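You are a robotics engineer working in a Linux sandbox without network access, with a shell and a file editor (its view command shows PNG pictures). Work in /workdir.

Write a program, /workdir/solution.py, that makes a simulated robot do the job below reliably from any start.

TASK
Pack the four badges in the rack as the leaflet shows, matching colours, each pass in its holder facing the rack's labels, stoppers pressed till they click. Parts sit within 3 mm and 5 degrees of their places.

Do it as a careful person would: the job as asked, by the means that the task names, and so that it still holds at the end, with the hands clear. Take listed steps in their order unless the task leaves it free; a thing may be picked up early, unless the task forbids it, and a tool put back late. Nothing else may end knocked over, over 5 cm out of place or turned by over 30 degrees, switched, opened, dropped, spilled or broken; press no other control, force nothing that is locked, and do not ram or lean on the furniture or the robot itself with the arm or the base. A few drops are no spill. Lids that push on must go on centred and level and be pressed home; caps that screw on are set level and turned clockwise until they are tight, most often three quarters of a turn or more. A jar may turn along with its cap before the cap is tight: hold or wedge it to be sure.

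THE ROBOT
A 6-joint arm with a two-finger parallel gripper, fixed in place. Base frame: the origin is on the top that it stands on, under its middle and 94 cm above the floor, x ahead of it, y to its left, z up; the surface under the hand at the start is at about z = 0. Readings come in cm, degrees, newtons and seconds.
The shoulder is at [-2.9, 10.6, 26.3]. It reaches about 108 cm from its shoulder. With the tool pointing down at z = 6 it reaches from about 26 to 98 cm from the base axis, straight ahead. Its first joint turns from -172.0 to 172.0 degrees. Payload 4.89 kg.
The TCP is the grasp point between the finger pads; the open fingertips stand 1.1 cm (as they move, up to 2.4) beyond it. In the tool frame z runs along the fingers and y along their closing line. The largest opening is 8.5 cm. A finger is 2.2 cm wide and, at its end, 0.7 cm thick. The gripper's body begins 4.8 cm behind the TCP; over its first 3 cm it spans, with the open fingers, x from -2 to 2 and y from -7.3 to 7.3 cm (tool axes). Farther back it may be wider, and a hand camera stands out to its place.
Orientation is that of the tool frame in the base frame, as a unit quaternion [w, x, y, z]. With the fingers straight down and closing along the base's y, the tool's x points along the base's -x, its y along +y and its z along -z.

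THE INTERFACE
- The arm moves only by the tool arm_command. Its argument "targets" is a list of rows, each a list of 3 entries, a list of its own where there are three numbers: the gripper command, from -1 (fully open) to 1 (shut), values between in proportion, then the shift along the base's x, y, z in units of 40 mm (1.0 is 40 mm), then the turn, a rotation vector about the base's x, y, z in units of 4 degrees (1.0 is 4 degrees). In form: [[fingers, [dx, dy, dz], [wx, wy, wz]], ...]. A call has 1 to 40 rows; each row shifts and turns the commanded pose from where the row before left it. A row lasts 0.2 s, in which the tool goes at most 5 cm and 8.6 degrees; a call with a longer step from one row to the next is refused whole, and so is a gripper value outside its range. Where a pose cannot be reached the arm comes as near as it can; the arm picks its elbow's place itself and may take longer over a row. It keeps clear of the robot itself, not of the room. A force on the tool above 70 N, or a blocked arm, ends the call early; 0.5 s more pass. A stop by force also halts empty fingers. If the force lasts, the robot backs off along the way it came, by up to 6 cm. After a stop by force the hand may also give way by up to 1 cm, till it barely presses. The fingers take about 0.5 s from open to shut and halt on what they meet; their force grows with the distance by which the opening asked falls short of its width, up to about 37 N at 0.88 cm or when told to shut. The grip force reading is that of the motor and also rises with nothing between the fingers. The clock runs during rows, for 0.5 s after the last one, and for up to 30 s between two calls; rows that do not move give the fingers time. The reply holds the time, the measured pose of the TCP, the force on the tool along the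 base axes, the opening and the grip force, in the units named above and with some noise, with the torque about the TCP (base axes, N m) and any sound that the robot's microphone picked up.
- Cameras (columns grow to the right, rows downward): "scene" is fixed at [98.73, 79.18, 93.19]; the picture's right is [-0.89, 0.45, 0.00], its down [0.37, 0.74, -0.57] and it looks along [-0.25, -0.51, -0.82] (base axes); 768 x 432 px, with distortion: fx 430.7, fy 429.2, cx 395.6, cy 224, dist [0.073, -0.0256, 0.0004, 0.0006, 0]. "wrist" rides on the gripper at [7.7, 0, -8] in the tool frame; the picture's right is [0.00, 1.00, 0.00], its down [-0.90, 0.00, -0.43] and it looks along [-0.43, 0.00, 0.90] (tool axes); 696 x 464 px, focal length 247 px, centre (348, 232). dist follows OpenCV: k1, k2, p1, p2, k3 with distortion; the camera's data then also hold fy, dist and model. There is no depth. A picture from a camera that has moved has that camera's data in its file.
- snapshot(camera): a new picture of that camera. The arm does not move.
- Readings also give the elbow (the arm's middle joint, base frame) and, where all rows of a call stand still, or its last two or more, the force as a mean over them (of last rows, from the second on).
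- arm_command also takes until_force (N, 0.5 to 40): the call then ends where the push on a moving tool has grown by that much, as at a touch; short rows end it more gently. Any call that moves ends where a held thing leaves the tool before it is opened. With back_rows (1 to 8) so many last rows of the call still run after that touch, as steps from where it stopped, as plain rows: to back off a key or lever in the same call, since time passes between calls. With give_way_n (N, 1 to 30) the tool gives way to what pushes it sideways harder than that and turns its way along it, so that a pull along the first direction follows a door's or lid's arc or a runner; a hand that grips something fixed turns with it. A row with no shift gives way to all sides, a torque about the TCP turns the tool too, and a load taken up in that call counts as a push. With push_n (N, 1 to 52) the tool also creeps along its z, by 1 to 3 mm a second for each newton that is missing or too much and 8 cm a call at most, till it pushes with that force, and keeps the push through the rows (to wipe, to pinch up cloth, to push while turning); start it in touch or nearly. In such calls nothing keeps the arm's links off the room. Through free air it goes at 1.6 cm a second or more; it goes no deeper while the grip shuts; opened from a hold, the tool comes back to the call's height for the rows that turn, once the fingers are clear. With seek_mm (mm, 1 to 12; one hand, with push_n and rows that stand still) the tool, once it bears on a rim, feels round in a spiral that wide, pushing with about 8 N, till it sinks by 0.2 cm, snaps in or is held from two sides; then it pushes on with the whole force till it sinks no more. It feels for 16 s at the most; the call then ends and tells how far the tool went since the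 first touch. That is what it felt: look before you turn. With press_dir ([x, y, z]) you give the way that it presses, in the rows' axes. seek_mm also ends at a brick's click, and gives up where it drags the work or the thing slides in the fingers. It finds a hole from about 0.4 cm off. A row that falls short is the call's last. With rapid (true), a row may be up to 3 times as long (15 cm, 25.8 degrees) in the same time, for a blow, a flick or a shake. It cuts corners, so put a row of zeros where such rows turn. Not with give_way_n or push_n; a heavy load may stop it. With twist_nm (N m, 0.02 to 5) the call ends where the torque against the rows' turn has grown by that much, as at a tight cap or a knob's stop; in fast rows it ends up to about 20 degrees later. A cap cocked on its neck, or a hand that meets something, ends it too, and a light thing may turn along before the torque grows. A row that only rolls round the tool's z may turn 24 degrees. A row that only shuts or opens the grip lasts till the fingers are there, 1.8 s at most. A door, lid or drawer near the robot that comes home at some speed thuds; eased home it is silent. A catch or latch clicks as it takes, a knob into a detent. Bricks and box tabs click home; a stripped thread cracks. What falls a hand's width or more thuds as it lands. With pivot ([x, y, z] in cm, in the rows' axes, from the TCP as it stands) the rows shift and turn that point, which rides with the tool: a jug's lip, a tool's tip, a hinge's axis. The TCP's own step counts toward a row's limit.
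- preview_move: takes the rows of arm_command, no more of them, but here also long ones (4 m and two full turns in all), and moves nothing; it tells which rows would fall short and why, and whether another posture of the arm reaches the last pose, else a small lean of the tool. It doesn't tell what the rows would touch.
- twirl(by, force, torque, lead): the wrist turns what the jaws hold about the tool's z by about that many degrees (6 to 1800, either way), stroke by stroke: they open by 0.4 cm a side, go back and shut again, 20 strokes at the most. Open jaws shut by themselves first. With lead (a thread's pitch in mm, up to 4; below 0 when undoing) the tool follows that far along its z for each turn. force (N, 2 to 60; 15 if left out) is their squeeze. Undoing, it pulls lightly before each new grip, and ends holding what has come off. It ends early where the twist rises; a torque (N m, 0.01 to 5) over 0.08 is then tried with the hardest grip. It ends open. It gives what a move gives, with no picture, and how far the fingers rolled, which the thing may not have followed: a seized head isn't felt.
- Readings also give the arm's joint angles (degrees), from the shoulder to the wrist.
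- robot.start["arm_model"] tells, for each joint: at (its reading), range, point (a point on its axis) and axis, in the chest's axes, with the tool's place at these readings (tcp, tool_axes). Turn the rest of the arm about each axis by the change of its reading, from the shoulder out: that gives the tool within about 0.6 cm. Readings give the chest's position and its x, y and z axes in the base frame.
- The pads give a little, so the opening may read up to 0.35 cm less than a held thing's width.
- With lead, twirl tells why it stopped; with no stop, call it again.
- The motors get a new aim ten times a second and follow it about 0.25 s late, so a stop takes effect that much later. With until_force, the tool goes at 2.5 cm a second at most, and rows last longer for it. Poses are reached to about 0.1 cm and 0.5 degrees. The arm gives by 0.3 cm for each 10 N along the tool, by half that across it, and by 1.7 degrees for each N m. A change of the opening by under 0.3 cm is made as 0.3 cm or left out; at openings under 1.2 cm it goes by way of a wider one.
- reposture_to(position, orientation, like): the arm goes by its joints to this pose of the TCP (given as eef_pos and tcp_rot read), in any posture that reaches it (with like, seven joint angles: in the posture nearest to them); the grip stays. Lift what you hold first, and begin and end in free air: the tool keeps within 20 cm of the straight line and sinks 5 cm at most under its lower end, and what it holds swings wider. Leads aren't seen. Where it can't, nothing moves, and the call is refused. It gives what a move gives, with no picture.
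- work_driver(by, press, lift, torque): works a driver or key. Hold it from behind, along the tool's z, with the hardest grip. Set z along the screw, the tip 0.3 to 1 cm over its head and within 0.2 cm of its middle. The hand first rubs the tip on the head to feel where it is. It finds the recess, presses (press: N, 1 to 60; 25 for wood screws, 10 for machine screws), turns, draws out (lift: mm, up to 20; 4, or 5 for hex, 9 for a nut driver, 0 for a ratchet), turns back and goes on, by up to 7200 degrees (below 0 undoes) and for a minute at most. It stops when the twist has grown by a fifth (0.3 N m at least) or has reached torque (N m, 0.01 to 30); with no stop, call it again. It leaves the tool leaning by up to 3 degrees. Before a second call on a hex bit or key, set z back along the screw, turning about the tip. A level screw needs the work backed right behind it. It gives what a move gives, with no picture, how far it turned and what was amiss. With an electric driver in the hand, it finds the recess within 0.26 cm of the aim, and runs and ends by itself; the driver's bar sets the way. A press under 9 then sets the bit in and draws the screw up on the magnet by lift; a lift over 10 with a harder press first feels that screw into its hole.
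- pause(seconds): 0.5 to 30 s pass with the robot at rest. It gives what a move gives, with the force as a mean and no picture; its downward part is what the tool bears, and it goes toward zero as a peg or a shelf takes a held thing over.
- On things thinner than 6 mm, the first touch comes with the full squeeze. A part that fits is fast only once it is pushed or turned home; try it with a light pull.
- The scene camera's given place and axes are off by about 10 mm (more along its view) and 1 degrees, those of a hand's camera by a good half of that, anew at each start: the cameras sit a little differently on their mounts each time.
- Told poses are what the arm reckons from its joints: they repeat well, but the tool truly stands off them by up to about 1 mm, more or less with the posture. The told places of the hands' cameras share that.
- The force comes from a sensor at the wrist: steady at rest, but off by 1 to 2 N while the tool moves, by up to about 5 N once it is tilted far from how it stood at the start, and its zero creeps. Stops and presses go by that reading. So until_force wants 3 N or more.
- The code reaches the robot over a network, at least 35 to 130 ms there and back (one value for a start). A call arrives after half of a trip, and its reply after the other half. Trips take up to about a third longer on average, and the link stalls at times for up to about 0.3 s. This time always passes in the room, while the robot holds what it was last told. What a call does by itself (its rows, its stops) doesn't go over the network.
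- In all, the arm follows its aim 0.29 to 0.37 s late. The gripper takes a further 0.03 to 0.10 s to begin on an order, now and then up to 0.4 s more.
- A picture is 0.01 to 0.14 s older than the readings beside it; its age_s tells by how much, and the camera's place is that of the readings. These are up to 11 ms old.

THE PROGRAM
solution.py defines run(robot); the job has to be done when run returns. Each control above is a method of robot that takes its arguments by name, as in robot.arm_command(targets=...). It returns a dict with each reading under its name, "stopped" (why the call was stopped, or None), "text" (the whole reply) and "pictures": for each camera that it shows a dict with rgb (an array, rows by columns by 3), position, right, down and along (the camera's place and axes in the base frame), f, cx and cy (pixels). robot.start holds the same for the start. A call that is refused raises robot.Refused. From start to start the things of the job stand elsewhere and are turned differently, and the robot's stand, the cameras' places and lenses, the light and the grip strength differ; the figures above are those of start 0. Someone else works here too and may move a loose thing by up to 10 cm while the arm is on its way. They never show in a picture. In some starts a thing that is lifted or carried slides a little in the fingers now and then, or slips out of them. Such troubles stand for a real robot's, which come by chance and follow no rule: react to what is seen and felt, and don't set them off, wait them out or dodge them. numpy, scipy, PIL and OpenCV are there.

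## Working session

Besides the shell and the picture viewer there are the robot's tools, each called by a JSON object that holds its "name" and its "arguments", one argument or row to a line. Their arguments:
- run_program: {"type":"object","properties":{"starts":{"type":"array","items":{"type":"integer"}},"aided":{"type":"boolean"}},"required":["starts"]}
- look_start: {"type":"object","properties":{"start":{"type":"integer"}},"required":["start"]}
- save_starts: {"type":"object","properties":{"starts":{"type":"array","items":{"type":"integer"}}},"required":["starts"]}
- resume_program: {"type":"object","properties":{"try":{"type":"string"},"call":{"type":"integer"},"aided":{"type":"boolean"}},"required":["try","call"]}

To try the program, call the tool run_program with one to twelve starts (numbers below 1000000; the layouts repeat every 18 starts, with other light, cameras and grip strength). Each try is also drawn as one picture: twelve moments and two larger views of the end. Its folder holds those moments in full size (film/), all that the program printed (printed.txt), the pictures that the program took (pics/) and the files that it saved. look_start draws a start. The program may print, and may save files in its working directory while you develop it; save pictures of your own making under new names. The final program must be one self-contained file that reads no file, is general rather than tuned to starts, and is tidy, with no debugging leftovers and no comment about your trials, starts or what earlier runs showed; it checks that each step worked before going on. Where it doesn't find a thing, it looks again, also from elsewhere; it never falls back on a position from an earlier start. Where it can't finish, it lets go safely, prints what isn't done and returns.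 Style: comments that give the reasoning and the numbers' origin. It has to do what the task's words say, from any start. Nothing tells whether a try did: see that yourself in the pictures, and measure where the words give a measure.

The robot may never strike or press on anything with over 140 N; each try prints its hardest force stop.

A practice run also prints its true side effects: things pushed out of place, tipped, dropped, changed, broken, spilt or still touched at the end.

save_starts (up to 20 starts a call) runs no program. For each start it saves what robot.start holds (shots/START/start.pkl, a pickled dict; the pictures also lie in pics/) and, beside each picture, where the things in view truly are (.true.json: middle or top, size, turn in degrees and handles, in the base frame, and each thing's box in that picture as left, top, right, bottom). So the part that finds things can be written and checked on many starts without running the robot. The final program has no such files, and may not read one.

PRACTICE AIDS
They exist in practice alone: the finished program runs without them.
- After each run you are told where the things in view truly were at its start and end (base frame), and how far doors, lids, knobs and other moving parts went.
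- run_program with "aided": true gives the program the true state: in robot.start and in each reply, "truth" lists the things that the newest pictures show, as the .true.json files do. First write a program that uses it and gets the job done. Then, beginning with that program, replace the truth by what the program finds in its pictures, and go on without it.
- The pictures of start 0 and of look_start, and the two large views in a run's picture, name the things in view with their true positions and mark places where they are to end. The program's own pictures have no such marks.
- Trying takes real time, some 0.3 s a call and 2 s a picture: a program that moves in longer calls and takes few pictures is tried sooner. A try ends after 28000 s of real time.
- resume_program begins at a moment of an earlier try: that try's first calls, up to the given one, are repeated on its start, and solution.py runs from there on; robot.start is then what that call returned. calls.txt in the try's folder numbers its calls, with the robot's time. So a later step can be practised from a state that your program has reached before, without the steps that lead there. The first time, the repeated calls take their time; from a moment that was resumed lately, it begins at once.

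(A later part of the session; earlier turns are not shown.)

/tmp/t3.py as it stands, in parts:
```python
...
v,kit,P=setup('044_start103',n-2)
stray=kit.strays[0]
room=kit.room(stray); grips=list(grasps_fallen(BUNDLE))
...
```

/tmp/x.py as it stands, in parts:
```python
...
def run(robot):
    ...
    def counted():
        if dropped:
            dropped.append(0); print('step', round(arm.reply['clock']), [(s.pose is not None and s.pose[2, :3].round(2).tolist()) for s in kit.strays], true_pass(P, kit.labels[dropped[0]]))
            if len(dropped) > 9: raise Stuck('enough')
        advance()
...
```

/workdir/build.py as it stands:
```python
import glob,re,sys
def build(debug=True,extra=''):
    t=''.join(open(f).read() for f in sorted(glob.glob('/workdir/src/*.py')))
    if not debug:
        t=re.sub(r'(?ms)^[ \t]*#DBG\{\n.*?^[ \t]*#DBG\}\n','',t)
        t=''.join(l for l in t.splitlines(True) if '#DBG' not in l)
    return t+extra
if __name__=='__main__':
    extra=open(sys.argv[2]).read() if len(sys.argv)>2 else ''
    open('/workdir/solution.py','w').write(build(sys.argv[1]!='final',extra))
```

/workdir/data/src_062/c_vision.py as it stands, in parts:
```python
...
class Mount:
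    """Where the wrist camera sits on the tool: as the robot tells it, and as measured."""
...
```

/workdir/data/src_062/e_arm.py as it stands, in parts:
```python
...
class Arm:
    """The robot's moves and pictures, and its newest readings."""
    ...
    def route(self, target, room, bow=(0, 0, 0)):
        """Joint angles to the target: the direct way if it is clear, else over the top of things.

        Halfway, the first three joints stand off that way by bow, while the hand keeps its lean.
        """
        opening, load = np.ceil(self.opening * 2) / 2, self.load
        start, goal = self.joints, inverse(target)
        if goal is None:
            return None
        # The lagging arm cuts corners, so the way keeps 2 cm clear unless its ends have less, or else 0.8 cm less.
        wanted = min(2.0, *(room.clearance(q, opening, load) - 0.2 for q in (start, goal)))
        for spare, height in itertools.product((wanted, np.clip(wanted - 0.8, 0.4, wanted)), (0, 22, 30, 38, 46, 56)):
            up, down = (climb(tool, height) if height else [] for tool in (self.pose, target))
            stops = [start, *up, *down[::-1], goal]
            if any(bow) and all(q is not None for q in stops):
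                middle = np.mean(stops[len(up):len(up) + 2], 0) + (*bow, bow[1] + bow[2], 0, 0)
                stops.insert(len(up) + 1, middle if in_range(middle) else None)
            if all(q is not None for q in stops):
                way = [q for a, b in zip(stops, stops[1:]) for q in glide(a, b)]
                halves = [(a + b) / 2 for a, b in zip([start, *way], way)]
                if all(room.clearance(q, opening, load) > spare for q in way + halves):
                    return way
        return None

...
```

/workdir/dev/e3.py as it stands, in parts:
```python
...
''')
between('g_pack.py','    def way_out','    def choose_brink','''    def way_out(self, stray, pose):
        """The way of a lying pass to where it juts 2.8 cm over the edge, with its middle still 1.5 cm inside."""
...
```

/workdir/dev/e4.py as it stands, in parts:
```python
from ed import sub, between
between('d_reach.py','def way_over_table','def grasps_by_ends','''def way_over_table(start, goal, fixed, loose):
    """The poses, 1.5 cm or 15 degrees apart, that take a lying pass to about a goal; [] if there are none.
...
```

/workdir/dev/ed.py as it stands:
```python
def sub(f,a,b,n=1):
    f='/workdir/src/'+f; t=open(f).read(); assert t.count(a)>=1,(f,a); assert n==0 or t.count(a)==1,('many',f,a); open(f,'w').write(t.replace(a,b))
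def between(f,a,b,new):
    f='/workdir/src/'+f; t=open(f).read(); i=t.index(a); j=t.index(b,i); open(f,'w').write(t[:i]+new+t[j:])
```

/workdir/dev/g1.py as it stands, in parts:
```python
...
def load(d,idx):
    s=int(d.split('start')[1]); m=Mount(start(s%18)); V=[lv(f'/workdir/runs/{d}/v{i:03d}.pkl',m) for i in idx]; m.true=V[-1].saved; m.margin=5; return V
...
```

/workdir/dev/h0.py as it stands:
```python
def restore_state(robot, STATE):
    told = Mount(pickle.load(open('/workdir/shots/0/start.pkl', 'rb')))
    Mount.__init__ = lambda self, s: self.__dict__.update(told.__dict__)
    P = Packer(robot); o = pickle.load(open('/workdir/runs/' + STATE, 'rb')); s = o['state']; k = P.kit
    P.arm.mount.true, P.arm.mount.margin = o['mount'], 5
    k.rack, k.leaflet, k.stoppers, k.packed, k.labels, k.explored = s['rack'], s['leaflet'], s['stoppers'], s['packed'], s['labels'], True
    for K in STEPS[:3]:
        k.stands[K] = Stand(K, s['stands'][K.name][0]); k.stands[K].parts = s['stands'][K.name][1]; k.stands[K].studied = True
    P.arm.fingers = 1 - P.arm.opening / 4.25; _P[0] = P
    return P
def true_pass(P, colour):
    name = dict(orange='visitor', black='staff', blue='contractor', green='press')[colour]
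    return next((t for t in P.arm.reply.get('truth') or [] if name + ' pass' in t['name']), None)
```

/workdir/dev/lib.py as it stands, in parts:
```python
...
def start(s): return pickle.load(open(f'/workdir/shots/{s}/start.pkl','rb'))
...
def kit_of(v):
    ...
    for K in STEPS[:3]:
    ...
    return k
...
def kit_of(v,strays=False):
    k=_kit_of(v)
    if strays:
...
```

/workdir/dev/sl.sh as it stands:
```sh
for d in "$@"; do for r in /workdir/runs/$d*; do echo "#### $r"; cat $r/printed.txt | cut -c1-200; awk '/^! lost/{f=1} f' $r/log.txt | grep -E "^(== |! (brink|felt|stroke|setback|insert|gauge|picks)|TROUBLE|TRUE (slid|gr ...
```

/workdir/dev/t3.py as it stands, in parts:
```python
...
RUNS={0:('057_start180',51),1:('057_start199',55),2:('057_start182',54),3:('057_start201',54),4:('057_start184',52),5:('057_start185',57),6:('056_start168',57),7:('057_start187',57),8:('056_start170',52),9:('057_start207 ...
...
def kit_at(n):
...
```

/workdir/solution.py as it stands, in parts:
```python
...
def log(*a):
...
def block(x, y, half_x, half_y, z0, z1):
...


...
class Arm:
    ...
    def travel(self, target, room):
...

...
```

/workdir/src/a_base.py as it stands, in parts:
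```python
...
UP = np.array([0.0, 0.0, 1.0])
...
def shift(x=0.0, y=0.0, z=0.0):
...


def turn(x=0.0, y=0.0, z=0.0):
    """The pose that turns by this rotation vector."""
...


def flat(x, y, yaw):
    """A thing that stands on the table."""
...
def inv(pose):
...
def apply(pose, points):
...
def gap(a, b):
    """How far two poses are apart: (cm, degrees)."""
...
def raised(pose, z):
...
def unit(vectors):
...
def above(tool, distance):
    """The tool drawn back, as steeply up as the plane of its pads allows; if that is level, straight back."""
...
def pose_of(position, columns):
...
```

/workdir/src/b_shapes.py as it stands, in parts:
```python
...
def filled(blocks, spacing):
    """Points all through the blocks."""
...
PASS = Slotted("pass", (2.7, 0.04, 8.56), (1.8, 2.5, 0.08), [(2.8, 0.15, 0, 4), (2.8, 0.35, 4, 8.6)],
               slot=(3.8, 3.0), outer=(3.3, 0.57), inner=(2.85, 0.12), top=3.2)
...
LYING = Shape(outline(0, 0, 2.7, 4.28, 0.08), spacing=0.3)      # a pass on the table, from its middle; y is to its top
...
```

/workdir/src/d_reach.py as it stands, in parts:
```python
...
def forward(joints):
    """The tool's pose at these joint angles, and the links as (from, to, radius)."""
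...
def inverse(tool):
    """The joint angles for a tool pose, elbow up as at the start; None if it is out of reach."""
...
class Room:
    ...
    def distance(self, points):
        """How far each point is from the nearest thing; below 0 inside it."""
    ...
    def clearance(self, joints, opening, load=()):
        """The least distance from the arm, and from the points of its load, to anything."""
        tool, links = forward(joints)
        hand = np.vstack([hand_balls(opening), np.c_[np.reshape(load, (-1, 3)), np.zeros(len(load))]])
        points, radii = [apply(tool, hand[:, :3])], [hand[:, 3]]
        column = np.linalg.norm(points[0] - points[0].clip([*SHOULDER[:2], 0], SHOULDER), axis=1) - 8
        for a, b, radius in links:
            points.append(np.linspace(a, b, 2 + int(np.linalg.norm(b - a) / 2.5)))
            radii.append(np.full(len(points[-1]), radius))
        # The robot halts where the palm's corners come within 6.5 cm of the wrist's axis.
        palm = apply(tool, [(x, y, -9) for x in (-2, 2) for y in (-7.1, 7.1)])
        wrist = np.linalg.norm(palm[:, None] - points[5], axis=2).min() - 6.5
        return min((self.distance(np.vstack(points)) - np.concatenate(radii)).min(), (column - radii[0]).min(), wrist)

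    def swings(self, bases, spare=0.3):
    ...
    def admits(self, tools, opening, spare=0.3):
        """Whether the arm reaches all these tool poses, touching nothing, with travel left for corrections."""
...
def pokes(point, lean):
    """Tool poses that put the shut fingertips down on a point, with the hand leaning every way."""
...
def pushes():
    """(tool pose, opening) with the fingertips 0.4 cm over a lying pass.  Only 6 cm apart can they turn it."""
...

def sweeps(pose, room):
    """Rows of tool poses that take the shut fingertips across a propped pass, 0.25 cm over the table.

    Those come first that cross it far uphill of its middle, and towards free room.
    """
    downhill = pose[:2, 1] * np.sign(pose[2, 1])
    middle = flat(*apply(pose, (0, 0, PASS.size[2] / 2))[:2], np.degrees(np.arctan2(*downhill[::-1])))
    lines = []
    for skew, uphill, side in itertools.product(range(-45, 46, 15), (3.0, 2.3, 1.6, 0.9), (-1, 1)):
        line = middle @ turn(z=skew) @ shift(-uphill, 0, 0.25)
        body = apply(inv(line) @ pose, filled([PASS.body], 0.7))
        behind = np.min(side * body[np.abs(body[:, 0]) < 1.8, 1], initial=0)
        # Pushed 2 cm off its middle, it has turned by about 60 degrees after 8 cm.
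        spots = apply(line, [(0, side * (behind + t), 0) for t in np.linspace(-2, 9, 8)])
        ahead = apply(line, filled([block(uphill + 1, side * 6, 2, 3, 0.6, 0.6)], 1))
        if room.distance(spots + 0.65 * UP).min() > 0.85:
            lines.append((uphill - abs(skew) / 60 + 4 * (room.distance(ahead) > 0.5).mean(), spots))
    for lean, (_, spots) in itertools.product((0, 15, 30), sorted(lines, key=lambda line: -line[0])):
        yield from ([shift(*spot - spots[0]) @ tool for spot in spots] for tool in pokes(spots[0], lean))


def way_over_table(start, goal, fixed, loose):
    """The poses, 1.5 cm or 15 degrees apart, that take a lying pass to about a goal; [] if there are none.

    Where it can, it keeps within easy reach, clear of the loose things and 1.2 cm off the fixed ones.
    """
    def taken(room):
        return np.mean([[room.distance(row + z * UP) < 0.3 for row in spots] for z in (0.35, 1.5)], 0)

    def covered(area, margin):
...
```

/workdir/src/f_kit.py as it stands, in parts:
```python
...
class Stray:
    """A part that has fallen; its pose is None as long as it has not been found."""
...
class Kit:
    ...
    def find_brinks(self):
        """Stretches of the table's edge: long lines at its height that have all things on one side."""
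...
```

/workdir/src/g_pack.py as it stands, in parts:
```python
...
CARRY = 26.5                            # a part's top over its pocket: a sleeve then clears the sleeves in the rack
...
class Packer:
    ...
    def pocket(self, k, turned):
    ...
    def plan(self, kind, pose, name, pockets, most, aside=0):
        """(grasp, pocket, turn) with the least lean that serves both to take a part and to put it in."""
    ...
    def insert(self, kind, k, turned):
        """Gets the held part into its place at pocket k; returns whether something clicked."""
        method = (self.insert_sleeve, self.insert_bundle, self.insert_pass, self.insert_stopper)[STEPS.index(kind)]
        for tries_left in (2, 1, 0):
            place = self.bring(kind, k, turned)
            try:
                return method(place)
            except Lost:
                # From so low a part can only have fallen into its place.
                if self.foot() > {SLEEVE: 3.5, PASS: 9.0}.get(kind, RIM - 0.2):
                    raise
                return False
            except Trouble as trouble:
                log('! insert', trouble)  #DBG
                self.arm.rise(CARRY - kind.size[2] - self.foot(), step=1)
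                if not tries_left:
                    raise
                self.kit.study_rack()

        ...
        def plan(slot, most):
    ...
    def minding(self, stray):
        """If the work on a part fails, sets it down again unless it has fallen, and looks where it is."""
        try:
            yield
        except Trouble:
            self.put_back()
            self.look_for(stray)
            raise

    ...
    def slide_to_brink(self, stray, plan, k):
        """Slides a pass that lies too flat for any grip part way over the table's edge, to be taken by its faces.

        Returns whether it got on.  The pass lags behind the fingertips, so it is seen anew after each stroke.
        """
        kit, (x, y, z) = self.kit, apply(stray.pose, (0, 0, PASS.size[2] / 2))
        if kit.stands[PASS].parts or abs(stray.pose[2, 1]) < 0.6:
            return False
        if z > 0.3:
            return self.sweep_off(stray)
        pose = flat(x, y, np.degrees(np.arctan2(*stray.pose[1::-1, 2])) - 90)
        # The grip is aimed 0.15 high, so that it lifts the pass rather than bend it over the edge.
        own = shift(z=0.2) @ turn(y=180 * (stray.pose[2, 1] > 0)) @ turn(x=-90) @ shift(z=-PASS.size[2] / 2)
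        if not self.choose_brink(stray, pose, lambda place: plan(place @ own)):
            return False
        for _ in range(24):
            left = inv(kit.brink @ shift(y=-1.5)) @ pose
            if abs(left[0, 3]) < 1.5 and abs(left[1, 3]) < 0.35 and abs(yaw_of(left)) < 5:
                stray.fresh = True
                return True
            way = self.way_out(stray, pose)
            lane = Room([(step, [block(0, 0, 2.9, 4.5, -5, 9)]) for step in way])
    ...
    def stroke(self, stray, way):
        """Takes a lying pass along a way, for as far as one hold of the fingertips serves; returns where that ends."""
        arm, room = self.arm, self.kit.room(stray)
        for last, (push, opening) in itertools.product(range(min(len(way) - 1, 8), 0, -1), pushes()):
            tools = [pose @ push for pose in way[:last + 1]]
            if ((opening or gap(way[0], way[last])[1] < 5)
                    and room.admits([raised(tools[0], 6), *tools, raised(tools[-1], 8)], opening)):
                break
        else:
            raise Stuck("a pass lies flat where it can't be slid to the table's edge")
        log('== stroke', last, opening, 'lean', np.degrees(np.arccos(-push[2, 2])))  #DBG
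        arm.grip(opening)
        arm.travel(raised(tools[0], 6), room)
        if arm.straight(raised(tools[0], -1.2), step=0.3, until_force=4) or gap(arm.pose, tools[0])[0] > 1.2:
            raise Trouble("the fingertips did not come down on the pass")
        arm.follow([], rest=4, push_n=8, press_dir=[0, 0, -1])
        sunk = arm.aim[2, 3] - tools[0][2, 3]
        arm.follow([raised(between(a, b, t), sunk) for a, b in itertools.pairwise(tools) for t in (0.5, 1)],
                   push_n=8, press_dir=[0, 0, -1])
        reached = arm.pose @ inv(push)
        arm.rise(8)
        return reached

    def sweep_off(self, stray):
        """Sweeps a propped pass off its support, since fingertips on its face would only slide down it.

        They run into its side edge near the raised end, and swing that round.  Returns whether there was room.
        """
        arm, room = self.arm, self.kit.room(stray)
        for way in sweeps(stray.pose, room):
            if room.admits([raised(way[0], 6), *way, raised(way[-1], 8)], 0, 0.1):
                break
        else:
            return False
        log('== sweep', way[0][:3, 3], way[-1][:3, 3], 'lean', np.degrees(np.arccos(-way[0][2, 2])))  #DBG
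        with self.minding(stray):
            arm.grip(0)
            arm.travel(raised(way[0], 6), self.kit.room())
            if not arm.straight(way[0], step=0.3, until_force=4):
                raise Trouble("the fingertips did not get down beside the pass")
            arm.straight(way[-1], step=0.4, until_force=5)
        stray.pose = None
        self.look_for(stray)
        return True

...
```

```bash
cd /workdir; grep -n "^def above" -A8 src/*.py
```

```text
src/a_base.py:93:def above(tool, distance):
src/a_base.py-94-    """The tool drawn back, as steeply up as the plane of its pads allows; if that is level, straight back."""
src/a_base.py-95-    return shift(*distance * unit(UP - tool[2, 1] * tool[:3, 1] - 1e-6 * tool[:3, 2])) @ tool
src/a_base.py-96-
src/a_base.py-97-
src/a_base.py-98-def pose_of(position, columns):
src/a_base.py-99-    pose = shift(*position)
src/a_base.py-100-    u, _, v = np.linalg.svd(np.array(columns, float).T)
src/a_base.py-101-    pose[:3, :3] = u @ v
```

```bash
cd /workdir/dev; python - <<'E'
from ed import *
sub('a_base.py','''    """The tool drawn back, as steeply up as the plane of its pads allows; if that is level, straight back."""
    return shift(*distance * unit(UP - tool[2, 1] * tool[:3, 1] - 1e-6 * tool[:3, 2])) @ tool
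''','''    """The tool drawn back, as steeply up as the plane of its pads allows; if that is about level, straight back."""
    way = -tool[:3, 2] if abs(tool[2, 1]) > 0.97 else unit(UP - tool[2, 1] * tool[:3, 1])
    return shift(*distance * way) @ tool
''')
sub('d_reach.py','''        # The robot halts where the palm's corners come within 6.5 cm of the wrist's axis.
        palm = apply(tool, [(x, y, -9) for x in (-2, 2) for y in (-7.1, 7.1)])
        wrist = np.linalg.norm(palm[:, None] - points[5], axis=2).min() - 6.5
        return min((self.distance(np.vstack(points)) - np.concatenate(radii)).min(), (column - radii[0]).min(), wrist)
''','''        # The robot halts where the palm's corners come within 4.8 cm of the forearm's axis or 6.5 cm of the wrist's.
        palm = apply(tool, [(x, y, -9) for x in (-2, 2) for y in (-7.1, 7.1)])
        own = [np.linalg.norm(palm[:, None] - points[k], axis=2).min() - least for k, least in ((4, 4.8), (5, 6.5))]
        return min((self.distance(np.vstack(points)) - np.concatenate(radii)).min(), (column - radii[0]).min(), *own)
''')
sub('e_arm.py','''        for spare, height in itertools.product((wanted, np.clip(wanted - 0.8, 0.4, wanted)), (0, 22, 30, 38, 46, 56)):
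''','''        spares = wanted, np.clip(wanted - 0.8, 0.4, wanted)
        for spare, height in itertools.product(spares, (0, 22, 30, 38, 46, 56, 10)):
''')
sub('g_pack.py','''        if z > 0.3:
            return self.sweep_off(stray)
        pose = flat(x, y, np.degrees(np.arctan2(*stray.pose[1::-1, 2])) - 90)
''','''        pose = flat(x, y, np.degrees(np.arctan2(*stray.pose[1::-1, 2])) - 90)
        if z > 0.3 and kit.room(stray).distance(apply(raised(pose, 0.8), LYING.points)).min() < 0.5:
            return self.sweep_off(stray)
''')
E
cat > ta.py <<'E'
from t3 import *
import lib; lib.log=lambda *a:None
def fore(q):
    tool,links=forward(q); a,b,_=links[3]; line=np.linspace(a,b,2+int(39.2/2.5)); palm=apply(tool,[(x,y,z) for x in (-2,2) for y in (-7.1,7.1) for z in (-9,)])
    return np.linalg.norm(palm[:,None]-line,axis=2).min().round(1)
print([fore(np.array(q)) for q in ([98,71,31,12,142,90],[98,91,23,23,142,90],[98,82,30,22,142,90],[99,67,40,16,146,90])])
D=[]
for f in sorted(glob.glob('/workdir/runs/057*/pics/*.json'))[::2]:
    j=json.load(open(f))
    if 'position' not in j: print(j.keys()); break
    cam=pose_of(j['position'],[j['right'],j['down'],j['along']]); m=Mount(start(0)) if not D else m
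    q=inverse(cam@inv(m.told))
    if q is not None: D.append(fore(q))
print(len(D),np.sort(D)[:20])
E
python ta.py
cat > t8.py <<'E'
from t3 import *
import lib; lib.log=lambda *a:None
def arm_at(tool,w,load=()):
    A=Arm.__new__(Arm); q=Rotation.from_matrix(tool[:3,:3]).as_quat(); A.reply={'tcp_rot':[q[3],*q[:3]],'eef_pos':tool[:3,3],'joint angles':np.insert(inverse(tool),2,0),'width':w}; A.load=load; return A
def can(A,T,room): return any(A.route(T,room,b) for b in itertools.product((0,15,-15),repeat=3))
for n in range(int(sys.argv[1])%2,18,2):
    k,v=kit_at(n); V=[x for x in load(RUNS[n][0],range(0,22)) if x.tag=='survey']; k.survey=lambda:V
    P=Packer.__new__(Packer); P.kit=k; P.arm=k.arm; k.arm.joints=np.zeros(6); k.stands[PASS].parts={}; s=Stray(PASS,'blue'); k.strays=[s]
    own=shift(z=0.2)@turn(x=-90)@shift(z=-4.28); B=k.find_brinks(); res=''; t0=time.time()
    for k.brink in sorted(B,key=lambda b:gap(b,k.rack)[0])[::2]:
        if all(P.plan(PASS,k.brink@shift(x,-1.5)@own,s,[1],55) for x in (0,-2,2)):
            s.pose=k.brink@shift(y=-1.5)@own; g,kk,tt=P.plan(PASS,s.pose,s,[1],55); room=k.room(s)
            st=next((raised(k.brink@shift(y=-1.5)@p,8) for p,o in pushes() if room.admits([raised(k.brink@shift(y=-1.5)@p,8)],o)),None)
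            a=st is not None and can(arm_at(st,2.5),above(s.pose@g,4.8),k.room())
            up=raised(s.pose@g,10.56); b=inverse(up) is not None and can(arm_at(up,.1,apply(inv(g),filled([PASS.body],2.5))),P.pocket(1,0)@shift(z=CARRY-8.56)@g,room)
            res+=('.' if a and b else 'A' if b else 'B' if a else 'X')
    print(n,res,round(time.time()-t0),flush=True)
E
(python t8.py 0 > /tmp/o0 2>&1 &  python t8.py 1 > /tmp/o1 2>&1; wait); cat /tmp/o0 /tmp/o1
```

```text
[np.float64(4.5), np.float64(5.8), np.float64(5.7), np.float64(4.8)]
577 [13.3 14.3 14.6 14.7 14.8 14.9 15.  15.2 15.3 16.4 16.5 16.7 17.5 17.5 17.6 17.7 17.8 17.8 17.8 17.8]
0 ............A 10
2 ....... 8
4 .............A 12
6 ..............AAAAAA 15
8 .................A 12
10 ......... 6
12 ........... 5
14 ............. 17
16 ...........AAAAAAAA 12
1 ...............AAAAAAAA 19
3 ..................... 27
5 .......... 15
7 ..... 7
9 ......... 15
11 .. 3
13 .............AAA 9
15 ..................AAAAAAA 14
17 ....................AAA 12
```

```bash
cd /workdir; sed -i "s/^MODE, FACE = .*/MODE, FACE = 'stand', 1/; s/len(dropped) > 9/len(dropped) > 6/" dev/x13.py; cat dev/h0.py dev/x13.py > /tmp/x.py; python build.py dbg /tmp/x.py
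```

```text
(no output)
```

{"name": "resume_program", "arguments": {
  "try": "057_start180",
  "call": 195,
  "aided": true
}}

```text
start 180: the program ran to its end; ended at 1260 s after 289 calls; force stops 0; side effects: none; picture: runs/069_start180/film.png
truly, at the start (base frame, cm): clear badge sleeve middle [78.4, -9.5, 6.8], turned 91.0 degrees; orange lanyard bundle middle [62.5, 59.5, 6.2], turned 97.0 degrees; visitor pass middle [71.5, 48.5, 5.3], turned 87.0 degrees; clear badge sleeve middle [78.1, 1.1, 6.8], turned 91.0 degrees; black lanyard bundle middle [70.9, 60.4, 6.2], turned 97.0 degrees; staff pass middle [65.5, 48.8, 5.3], turned 87.0 degrees; clear badge sleeve middle [70.8, -9.7, 6.8], turned 91.0 degrees; blue lanyard bundle middle [61.4, 69.0, 6.2], turned 97.0 degrees; contractor pass middle [71.1, 40.9, 5.3], turned 87.0 degrees; clear badge sleeve middle [70.5, 0.9, 6.8], turned 91.0 degrees; green lanyard bundle middle [69.8, 70.0, 6.2], turned 97.0 degrees; press pass middle [65.3, 41.2, 5.3], turned 87.0 degrees; sleeve stopper middle [58.9, 48.8, 0.9], turned -118.0 degrees; sleeve stopper middle [52.9, 3.4, 0.9], turned 103.0 degrees; sleeve stopper middle [60.2, 23.7, 0.9], turned -83.0 degrees; sleeve stopper middle [70.1, 18.6, 0.9], turned 31.0 degrees
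truly, at the end (base frame, cm): clear badge sleeve middle [80.2, 14.5, 7.0], turned 90.0 degrees; orange lanyard bundle middle [80.0, 14.4, 6.7], turned 90.0 degrees; visitor pass middle [74.6, 47.3, 3.6], turned 89.0 degrees; clear badge sleeve middle [80.1, 24.8, 7.0], turned 90.0 degrees; black lanyard bundle middle [80.2, 24.8, 6.7], turned 90.0 degrees; staff pass middle [80.2, 24.8, 6.2], turned 90.0 degrees; clear badge sleeve middle [80.1, 35.2, 7.0], turned 90.0 degrees; blue lanyard bundle middle [80.2, 35.2, 6.7], turned 90.0 degrees; contractor pass middle [80.1, 35.1, 6.2], turned 90.0 degrees; clear badge sleeve middle [80.2, 45.6, 7.0], turned 90.0 degrees; green lanyard bundle middle [80.0, 45.6, 6.7], turned 90.0 degrees; press pass middle [80.0, 45.6, 6.2], turned 90.0 degrees; sleeve stopper middle [58.9, 48.8, 0.9], turned -118.0 degrees; sleeve stopper middle [52.9, 3.4, 0.9], turned 103.0 degrees; sleeve stopper middle [60.2, 23.7, 0.9], turned -83.0 degrees; sleeve stopper middle [70.1, 18.6, 0.9], turned 31.0 degrees
Setback: dropped
step 776 [[-0.0, 1.0, -0.07]] {'name': 'visitor pass', 'centre': [74.6, 47.2, 3.6], 'size': [5.4, 0.1, 8.6], 'yaw': 90.0, 'tilt': 96, 'foot_top_z': [3.1, 4.1]}
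Setback: the fingertips did not get down beside the pass
step 865 [[0.02, 1.0, -0.08]] {'name': 'visitor pass', 'centre': [74.6, 47.2, 3.6], 'size': [5.4, 0.1, 8.6], 'yaw': 90.0, 'tilt': 96, 'foot_top_z': [3.1, 4.1]}
Setback: the fingertips did not get down beside the pass
step 954 [[0.02, 1.0, -0.08]] {'name': 'visitor pass', 'centre': [74.6, 47.2, 3.6], 'size': [5.4, 0.1, 8.6], 'yaw': 90.0, 'tilt': 96, 'foot_top_z': [3.1, 4.1]}
step 1045 [[0.02, 1.0, -0.08]] {'name': 'visitor pass', 'centre': [74.6, 47.3, 3.6], 'size': [5.4, 0.1, 8.6], 'yaw': 90.0, 'tilt': 96, 'foot_top_z': [3.1, 4.1]}
Setback: the fingertips did not get down beside the pass
step 1131 [[0.02, 1.0, -0.08]] {'name': 'visitor pass', 'centre': [74.6, 47.3, 3.6], 'size': [5.4, 0.1, 8.6], 'yaw': 90.0, 'tilt': 96, 'foot_top_z': [3.1, 4.1]}
Setback: the fingertips did not get down beside the pass
step 1247 [[0.03, 1.0, -0.07]] {'name': 'visitor pass', 'centre': [74.6, 47.3, 3.6], 'size': [5.4, 0.1, 8.6], 'yaw': 89.0, 'tilt': 96, 'foot_top_z': [3.1, 4.1]}
END Stuck('enough')
```

```bash
cd /workdir; bash dev/sl.sh 069 | grep -v "^step\|^Setback"
```

```text
#### /workdir/runs/069_start180
END Stuck('enough')
! setback dropped
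! picks 0
== sweep [75.47, 42.44, 2.87] [75.08, 53.43, 2.87] lean 30.0
! setback the fingertips did not get down beside the pass
! picks 0
== sweep [75.24, 42.45, 2.87] [75.34, 53.45, 2.87] lean 30.0
! setback the fingertips did not get down beside the pass
! picks 0
== sweep [75.31, 42.46, 2.87] [75.26, 53.46, 2.87] lean 30.0
! picks 0
== sweep [75.21, 42.57, 2.87] [75.41, 53.56, 2.87] lean 30.0
! setback the fingertips did not get down beside the pass
! picks 0
== sweep [75.25, 42.58, 2.87] [75.32, 53.58, 2.87] lean 30.0
! setback the fingertips did not get down beside the pass
TROUBLE enough
```

```bash
cd /workdir/dev; python - <<'E'
from ed import *
between('d_reach.py','def sweeps(','def way_over_table(','''def sweeps(pose, room):
    """Rows of tool poses that take the shut fingertips across a propped pass, just over the table or just under it.

    Those come first that are low, cross it far uphill of its middle, and lead to free room.
    """
    downhill = pose[:2, 1] * np.sign(pose[2, 1])
    middle = flat(*apply(pose, (0, 0, PASS.size[2] / 2))[:2], np.degrees(np.arctan2(*downhill[::-1])))
    lines = []
    for skew, uphill, side in itertools.product(range(-45, 46, 15), (3.0, 2.3, 1.6, 0.9), (-1, 1)):
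        line = middle @ turn(z=skew) @ shift(-uphill)
        body = apply(inv(line) @ pose, filled([PASS.body], 0.7))
        crossed = body[np.abs(body[:, 0]) < 1.8]
        behind, under = np.min(side * crossed[:, 1], initial=0), np.min(crossed[:, 2], initial=9) - 0.3
        ahead = apply(line, filled([block(uphill + 1, side * 6, 2, 3, 0.6, 0.6)], 1))
        for height in {0.25, max(0.25, under)}:
            # Pushed 2 cm off its middle, it has turned by about 60 degrees after 8 cm.
            spots = apply(line, [(0, side * (behind + t), height) for t in np.linspace(-2, 9, 8)])
            if under - height < 2 and room.distance(spots + 0.65 * UP).min() > 0.85:
                lines.append((uphill - abs(skew) / 60 - height + 4 * (room.distance(ahead) > 0.5).mean(), spots))
    for lean, (_, spots) in itertools.product((0, 15, 30), sorted(lines, key=lambda line: -line[0])):
        yield from ([shift(*spot - spots[0]) @ tool for spot in spots] for tool in pokes(spots[0], lean))


''')
sub('g_pack.py','''        arm, room = self.arm, self.kit.room(stray)
        for way in sweeps(stray.pose, room):
            if room.admits([raised(way[0], 6), *way, raised(way[-1], 8)], 0, 0.1):
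                break
''','''        arm, room, whole = self.arm, self.kit.room(stray), self.kit.room()
        for way in sweeps(stray.pose, room):
            if (whole.admits([raised(way[0], z) for z in (0, 2, 6)], 0, 0.1)
                    and room.admits([*way, raised(way[-1], 8)], 0, 0.1)):
                break
''')
sub('g_pack.py','''            arm.travel(raised(way[0], 6), self.kit.room())
''','''            arm.travel(raised(way[0], 6), whole)
''')
sub('g_pack.py','''        if z > 0.3 and kit.room(stray).distance(apply(raised(pose, 0.8), LYING.points)).min() < 0.5:
''','''        if z > 1 or z > 0.3 and kit.room(stray).distance(apply(raised(pose, 0.8), LYING.points)).min() < 0.5:
''')
E
grep "stopped" ../runs/069*/log.txt | tail -6 | cut -c1-170
cat > ta.py <<'E'
from t3 import *
import lib; lib.log=lambda *a:None
for d,i in (('069_start180',30),('067_start182',32),('068_start182',26)):
    v,=load(d,[i]); k=kit_of(v,True); s=k.strays[0]
    if s.pose is None: print(d,'none'); continue
    room,whole=k.room(s),k.room(); t0=time.time()
    way=next((w for w in sweeps(s.pose,room) if whole.admits([raised(w[0], z) for z in (0, 2, 6)], 0, 0.1) and room.admits([*w, raised(w[-1], 8)], 0, 0.1)),None)
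    print(d,v.tag,apply(s.pose,(0,0,4.28)),way and (apply(way[0],(0,0,2.4)),apply(way[-1],(0,0,2.4)),np.degrees(np.arccos(-way[0][2,2]))),round(time.time()-t0,1))
E
python ta.py; cd ..; python build.py final; awk 'length>120{print FILENAME": "FNR": "length}' solution.py; python -m pyflakes solution.py 2>&1 | head; grep -n "log(\|_TAG\|tcheck\|DBG\|open(\|pickle" solution.py | grep -v "np.log(" | head; wc -l solution.py
```

```text
  cmd 22 {'until_force': 4} 801.2 [75.48, 42.48, 3.15] F [-1.5, 1.6, 2.5] [-0.22, -0.01, -0.11] w 0.0 18.2 stopped in row 22: touch 
  cmd 21 {'until_force': 4} 891.7 [75.21, 42.46, 3.0] F [-0.9, 0.9, 1.9] [-0.11, -0.01, -0.06] w 0.0 18.0 stopped in row 21: touch 
  cmd 29 {'until_force': 5} 982.1 [75.22, 42.84, 3.02] F [-1.7, 2.5, 4.3] [-0.08, 0.08, -0.05] w 0.0 17.9 stopped in row 3: touch 
  cmd 21 {'until_force': 4} 1070.2 [75.18, 42.54, 2.99] F [-1.5, 0.4, 2.0] [-0.04, -0.05, -0.03] w 0.0 22.8 stopped in row 21: touch 
  cmd 21 {'until_force': 4} 1154.0 [75.24, 42.58, 3.01] F [-1.5, 0.1, 2.1] [-0.04, -0.08, 0.01] w 0.0 22.4 stopped in row 21: touch 
069_start180 track pass [74.66 47.17  3.49] (array([76.54, 42.4 ,  2.99]), array([75.89, 53.38,  2.99]), np.float64(0.0)) 0.3
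067_start182 setback [51.6  33.66  1.73] (array([56.28, 31.54,  0.24]), array([48.18, 38.99,  0.24]), np.float64(0.0)) 0.1
068_start182 none
python3.13: No module named pyflakes
374:        """0 to 1.  Wood's log(red / green) lies about 0.2 above that of the table and the floor."""
1228:# log(red / green), log(blue / green) and log lightness against the table, as the wrist camera shows them.
2497 solution.py
```

```bash
cd /workdir; diff data/final_062.py solution.py | grep -v "^<" | sed 's/^> //' | grep -v "^---\|^[0-9,]*[acd][0-9,]*$" | grep -n '#\|"""' | cut -c1-150; sed -n 1,32p solution.py; python - <<'E'
import ast,builtins,symtable
src=open('/workdir/solution.py').read(); t=ast.parse(src)
names={n.id for n in ast.walk(t) if isinstance(n,ast.Name) and isinstance(n.ctx,ast.Load)}|{n.attr for n in ast.walk(t) if isinstance(n,ast.Attribute)}
print('unused defs',[n.name for n in ast.walk(t) if isinstance(n,(ast.FunctionDef,ast.ClassDef)) and n.name not in names and not n.name.startswith('__')])
g={}; exec(compile(src,'s','exec'),g)
def walk(tb):
    for s in tb.get_symbols():
        if s.is_global() and s.is_referenced() and s.get_name() not in g and not hasattr(builtins,s.get_name()): print('undefined',tb.get_name(),s.get_name())
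        if tb.get_type()=='function' and s.is_local() and s.is_assigned() and not s.is_referenced() and s.get_name()!='_' and not any(s.get_name() in c.get_identifiers() for c in tb.get_children()): print('unused',tb.get_name(),s.get_name())
    for c in tb.get_children(): walk(c)
walk(symtable.symtable(src,'s','exec'))
print('unused globals',[k for k in g if k not in names and not k.startswith('__')])
E
```

```text
3:    """The tool drawn back, as steeply up as the plane of its pads allows; if that is about level, straight back."""
6:LYING = Shape(outline(0, 0, 2.7, 4.28, 0.08), spacing=0.3)      # a pass on the table, from its middle; y is to its top
7:BRINK = Shape([((-15, 0, 0), (15, 0, 0))])                      # a stretch of the table's edge; y points off the table
8:# The robot's own plate and the mast on it, measured in pictures.
10:    """What the arm has to keep clear of, as (pose, blocks).  The table is endless unless its edge is given."""
12:        # Beyond the edge the arm goes no more than 10 cm down, which keeps it above any seat.
16:        # The robot halts where the palm's corners come within 4.8 cm of the forearm's axis or 6.5 cm of the wrist's.
23:    """(tool pose, opening) with the fingertips 0.4 cm over a lying pass.  Only 6 cm apart can they turn it."""
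29:    """Rows of tool poses that take the shut fingertips across a propped pass, just over the table or just under it.
32:    """
43:            # Pushed 2 cm off its middle, it has turned by about 60 degrees after 8 cm.
52:    """The poses, 1.5 cm or 15 degrees apart, that take a lying pass to about a goal; [] if there are none.
55:    """
60:        """For each turn and cell, the share of the pass, grown by a margin, that is in an area."""
73:    # The things are mapped at 0.5 cm, to 1 m all round the start; every third point is a cell to stop in.
88:    # Asking the arm's model about each cell would take long, so only the way found is checked, and then shunned.
103:        self.brinks, self.brink = [], None      # stretches of the table's edge, and the one that a pass is slid to
106:        """Points that are sure to be over the table: the things' corners and the robot's foot."""
110:        """Whether the points lie among the things, or up to 6 cm beyond them."""
113:        """Stretches of the table's edge: long lines at its height that have all things on one side."""
116:            if score > 0.55:            # the edge scores 0.6 to 1, the floor's grain about 0.45
118:                # What lies beyond a clearer edge belongs to other furniture.
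125:        """Comes at the table's edge from outside, just below its top.  Corrects its place, or returns False."""
133:                off = (inv(self.brink) @ arm.pose)[1, 3] - 1.1      # half a finger's width
140:        lay = expected is not None and abs(expected[2, 2]) < 0.5     # then it can't have got up by itself
142:                # Only a pass's front tells its ends apart.  If that doesn't show, it has landed as it fell, foot first.
149:        """Takes a fallen part to the rack, or first gets it where it can be taken.  Returns whether it got on."""
156:        """Lays a pass down face up, since its plain back doesn't tell its top from its foot.
159:        """
176:        """The way of a lying pass to where it juts 2.8 cm over the edge, with its middle still 1.5 cm inside."""
179:        if abs(left[0, 3]) > 2 or left[1, 3] < -7 or abs(yaw_of(left)) > 15:    # the last 5 cm go straight out
187:        """Settles on the nearest edge that a pass can be slid to and that is good; returns whether there is one."""
202:        """Slides a pass that lies too flat for any grip part way over the table's edge, to be taken by its faces.
205:        """
212:        # The grip is aimed 0.15 high, so that it lifts the pass rather than bend it over the edge.
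237:        """Takes a lying pass along a way, for as far as one hold of the fingertips serves; returns where that ends."""
259:        """Sweeps a propped pass off its support, since fingertips on its face would only slide down it.
262:        """
281:        """Takes a stopper that is far off, hemmed in or in the way, and lays it where pocket k can be served."""
"""Packs four badges: sleeves, lanyard bundles, passes and stoppers, in the leaflet's order.

Lengths are in cm and angles in degrees; a pose is a 4 x 4 matrix in the base frame, and the
table top is z = 0.  Each thing's own frame has x along its width, y towards its front and its
origin in the middle of its foot.
"""
import collections
import contextlib
import functools
import itertools

import cv2
import numpy as np
from scipy import fft, sparse
from scipy.sparse.csgraph import dijkstra
from scipy.spatial.transform import Rotation

UP = np.array([0.0, 0.0, 1.0])


class Trouble(Exception):
    """A step did not work; the text says what was seen or felt."""


class Lost(Trouble):
    """A part has left the fingers, or is not where they went for it."""


class Stuck(Exception):
    """The job can't be finished; the text says why."""


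unused defs ['run']
undefined top z
undefined top edge
unused walls a
unused walls b
unused walls c
unused walls d
unused search heights
unused fit_mount hop
unused pattern view
unused clearance palm
unused sweeps behind
unused genexpr tool
unused taken z
unused grasps_by_ends hold
unused slid_sleeve grip
unused guess_fallen half_y
unused guess_fallen end
unused guess_fallen swings
unused resting_stopper level
unused fit_fallen middle
unused fit_fallen judged
unused fit_fallen nudges
unused likeness z
unused look_at outward
unused look_at ahead
unused look_at across
unused read_labels hiders
unused find_leaflet yaws
unused study_rack axes
unused insert trouble
unused berths ways
unused drag body
unused drag bearing
unused stroke sunk
unused slides_freely room
unused slides_freely rim
unused slide spots
unused drag_stopper outward
unused globals ['run']
```

```bash
cd /workdir/dev; python - <<'E'
from ed import *
sub('g_pack.py','''            except Trouble as trouble:
                log('! insert', trouble)  #DBG
''','''            except Trouble:
                log('! insert')  #DBG
''')
E
cd ..; python build.py final; python -c "import solution"; cp solution.py data/final_070.py; cp -r src data/src_070
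```

```text
(no output)
```

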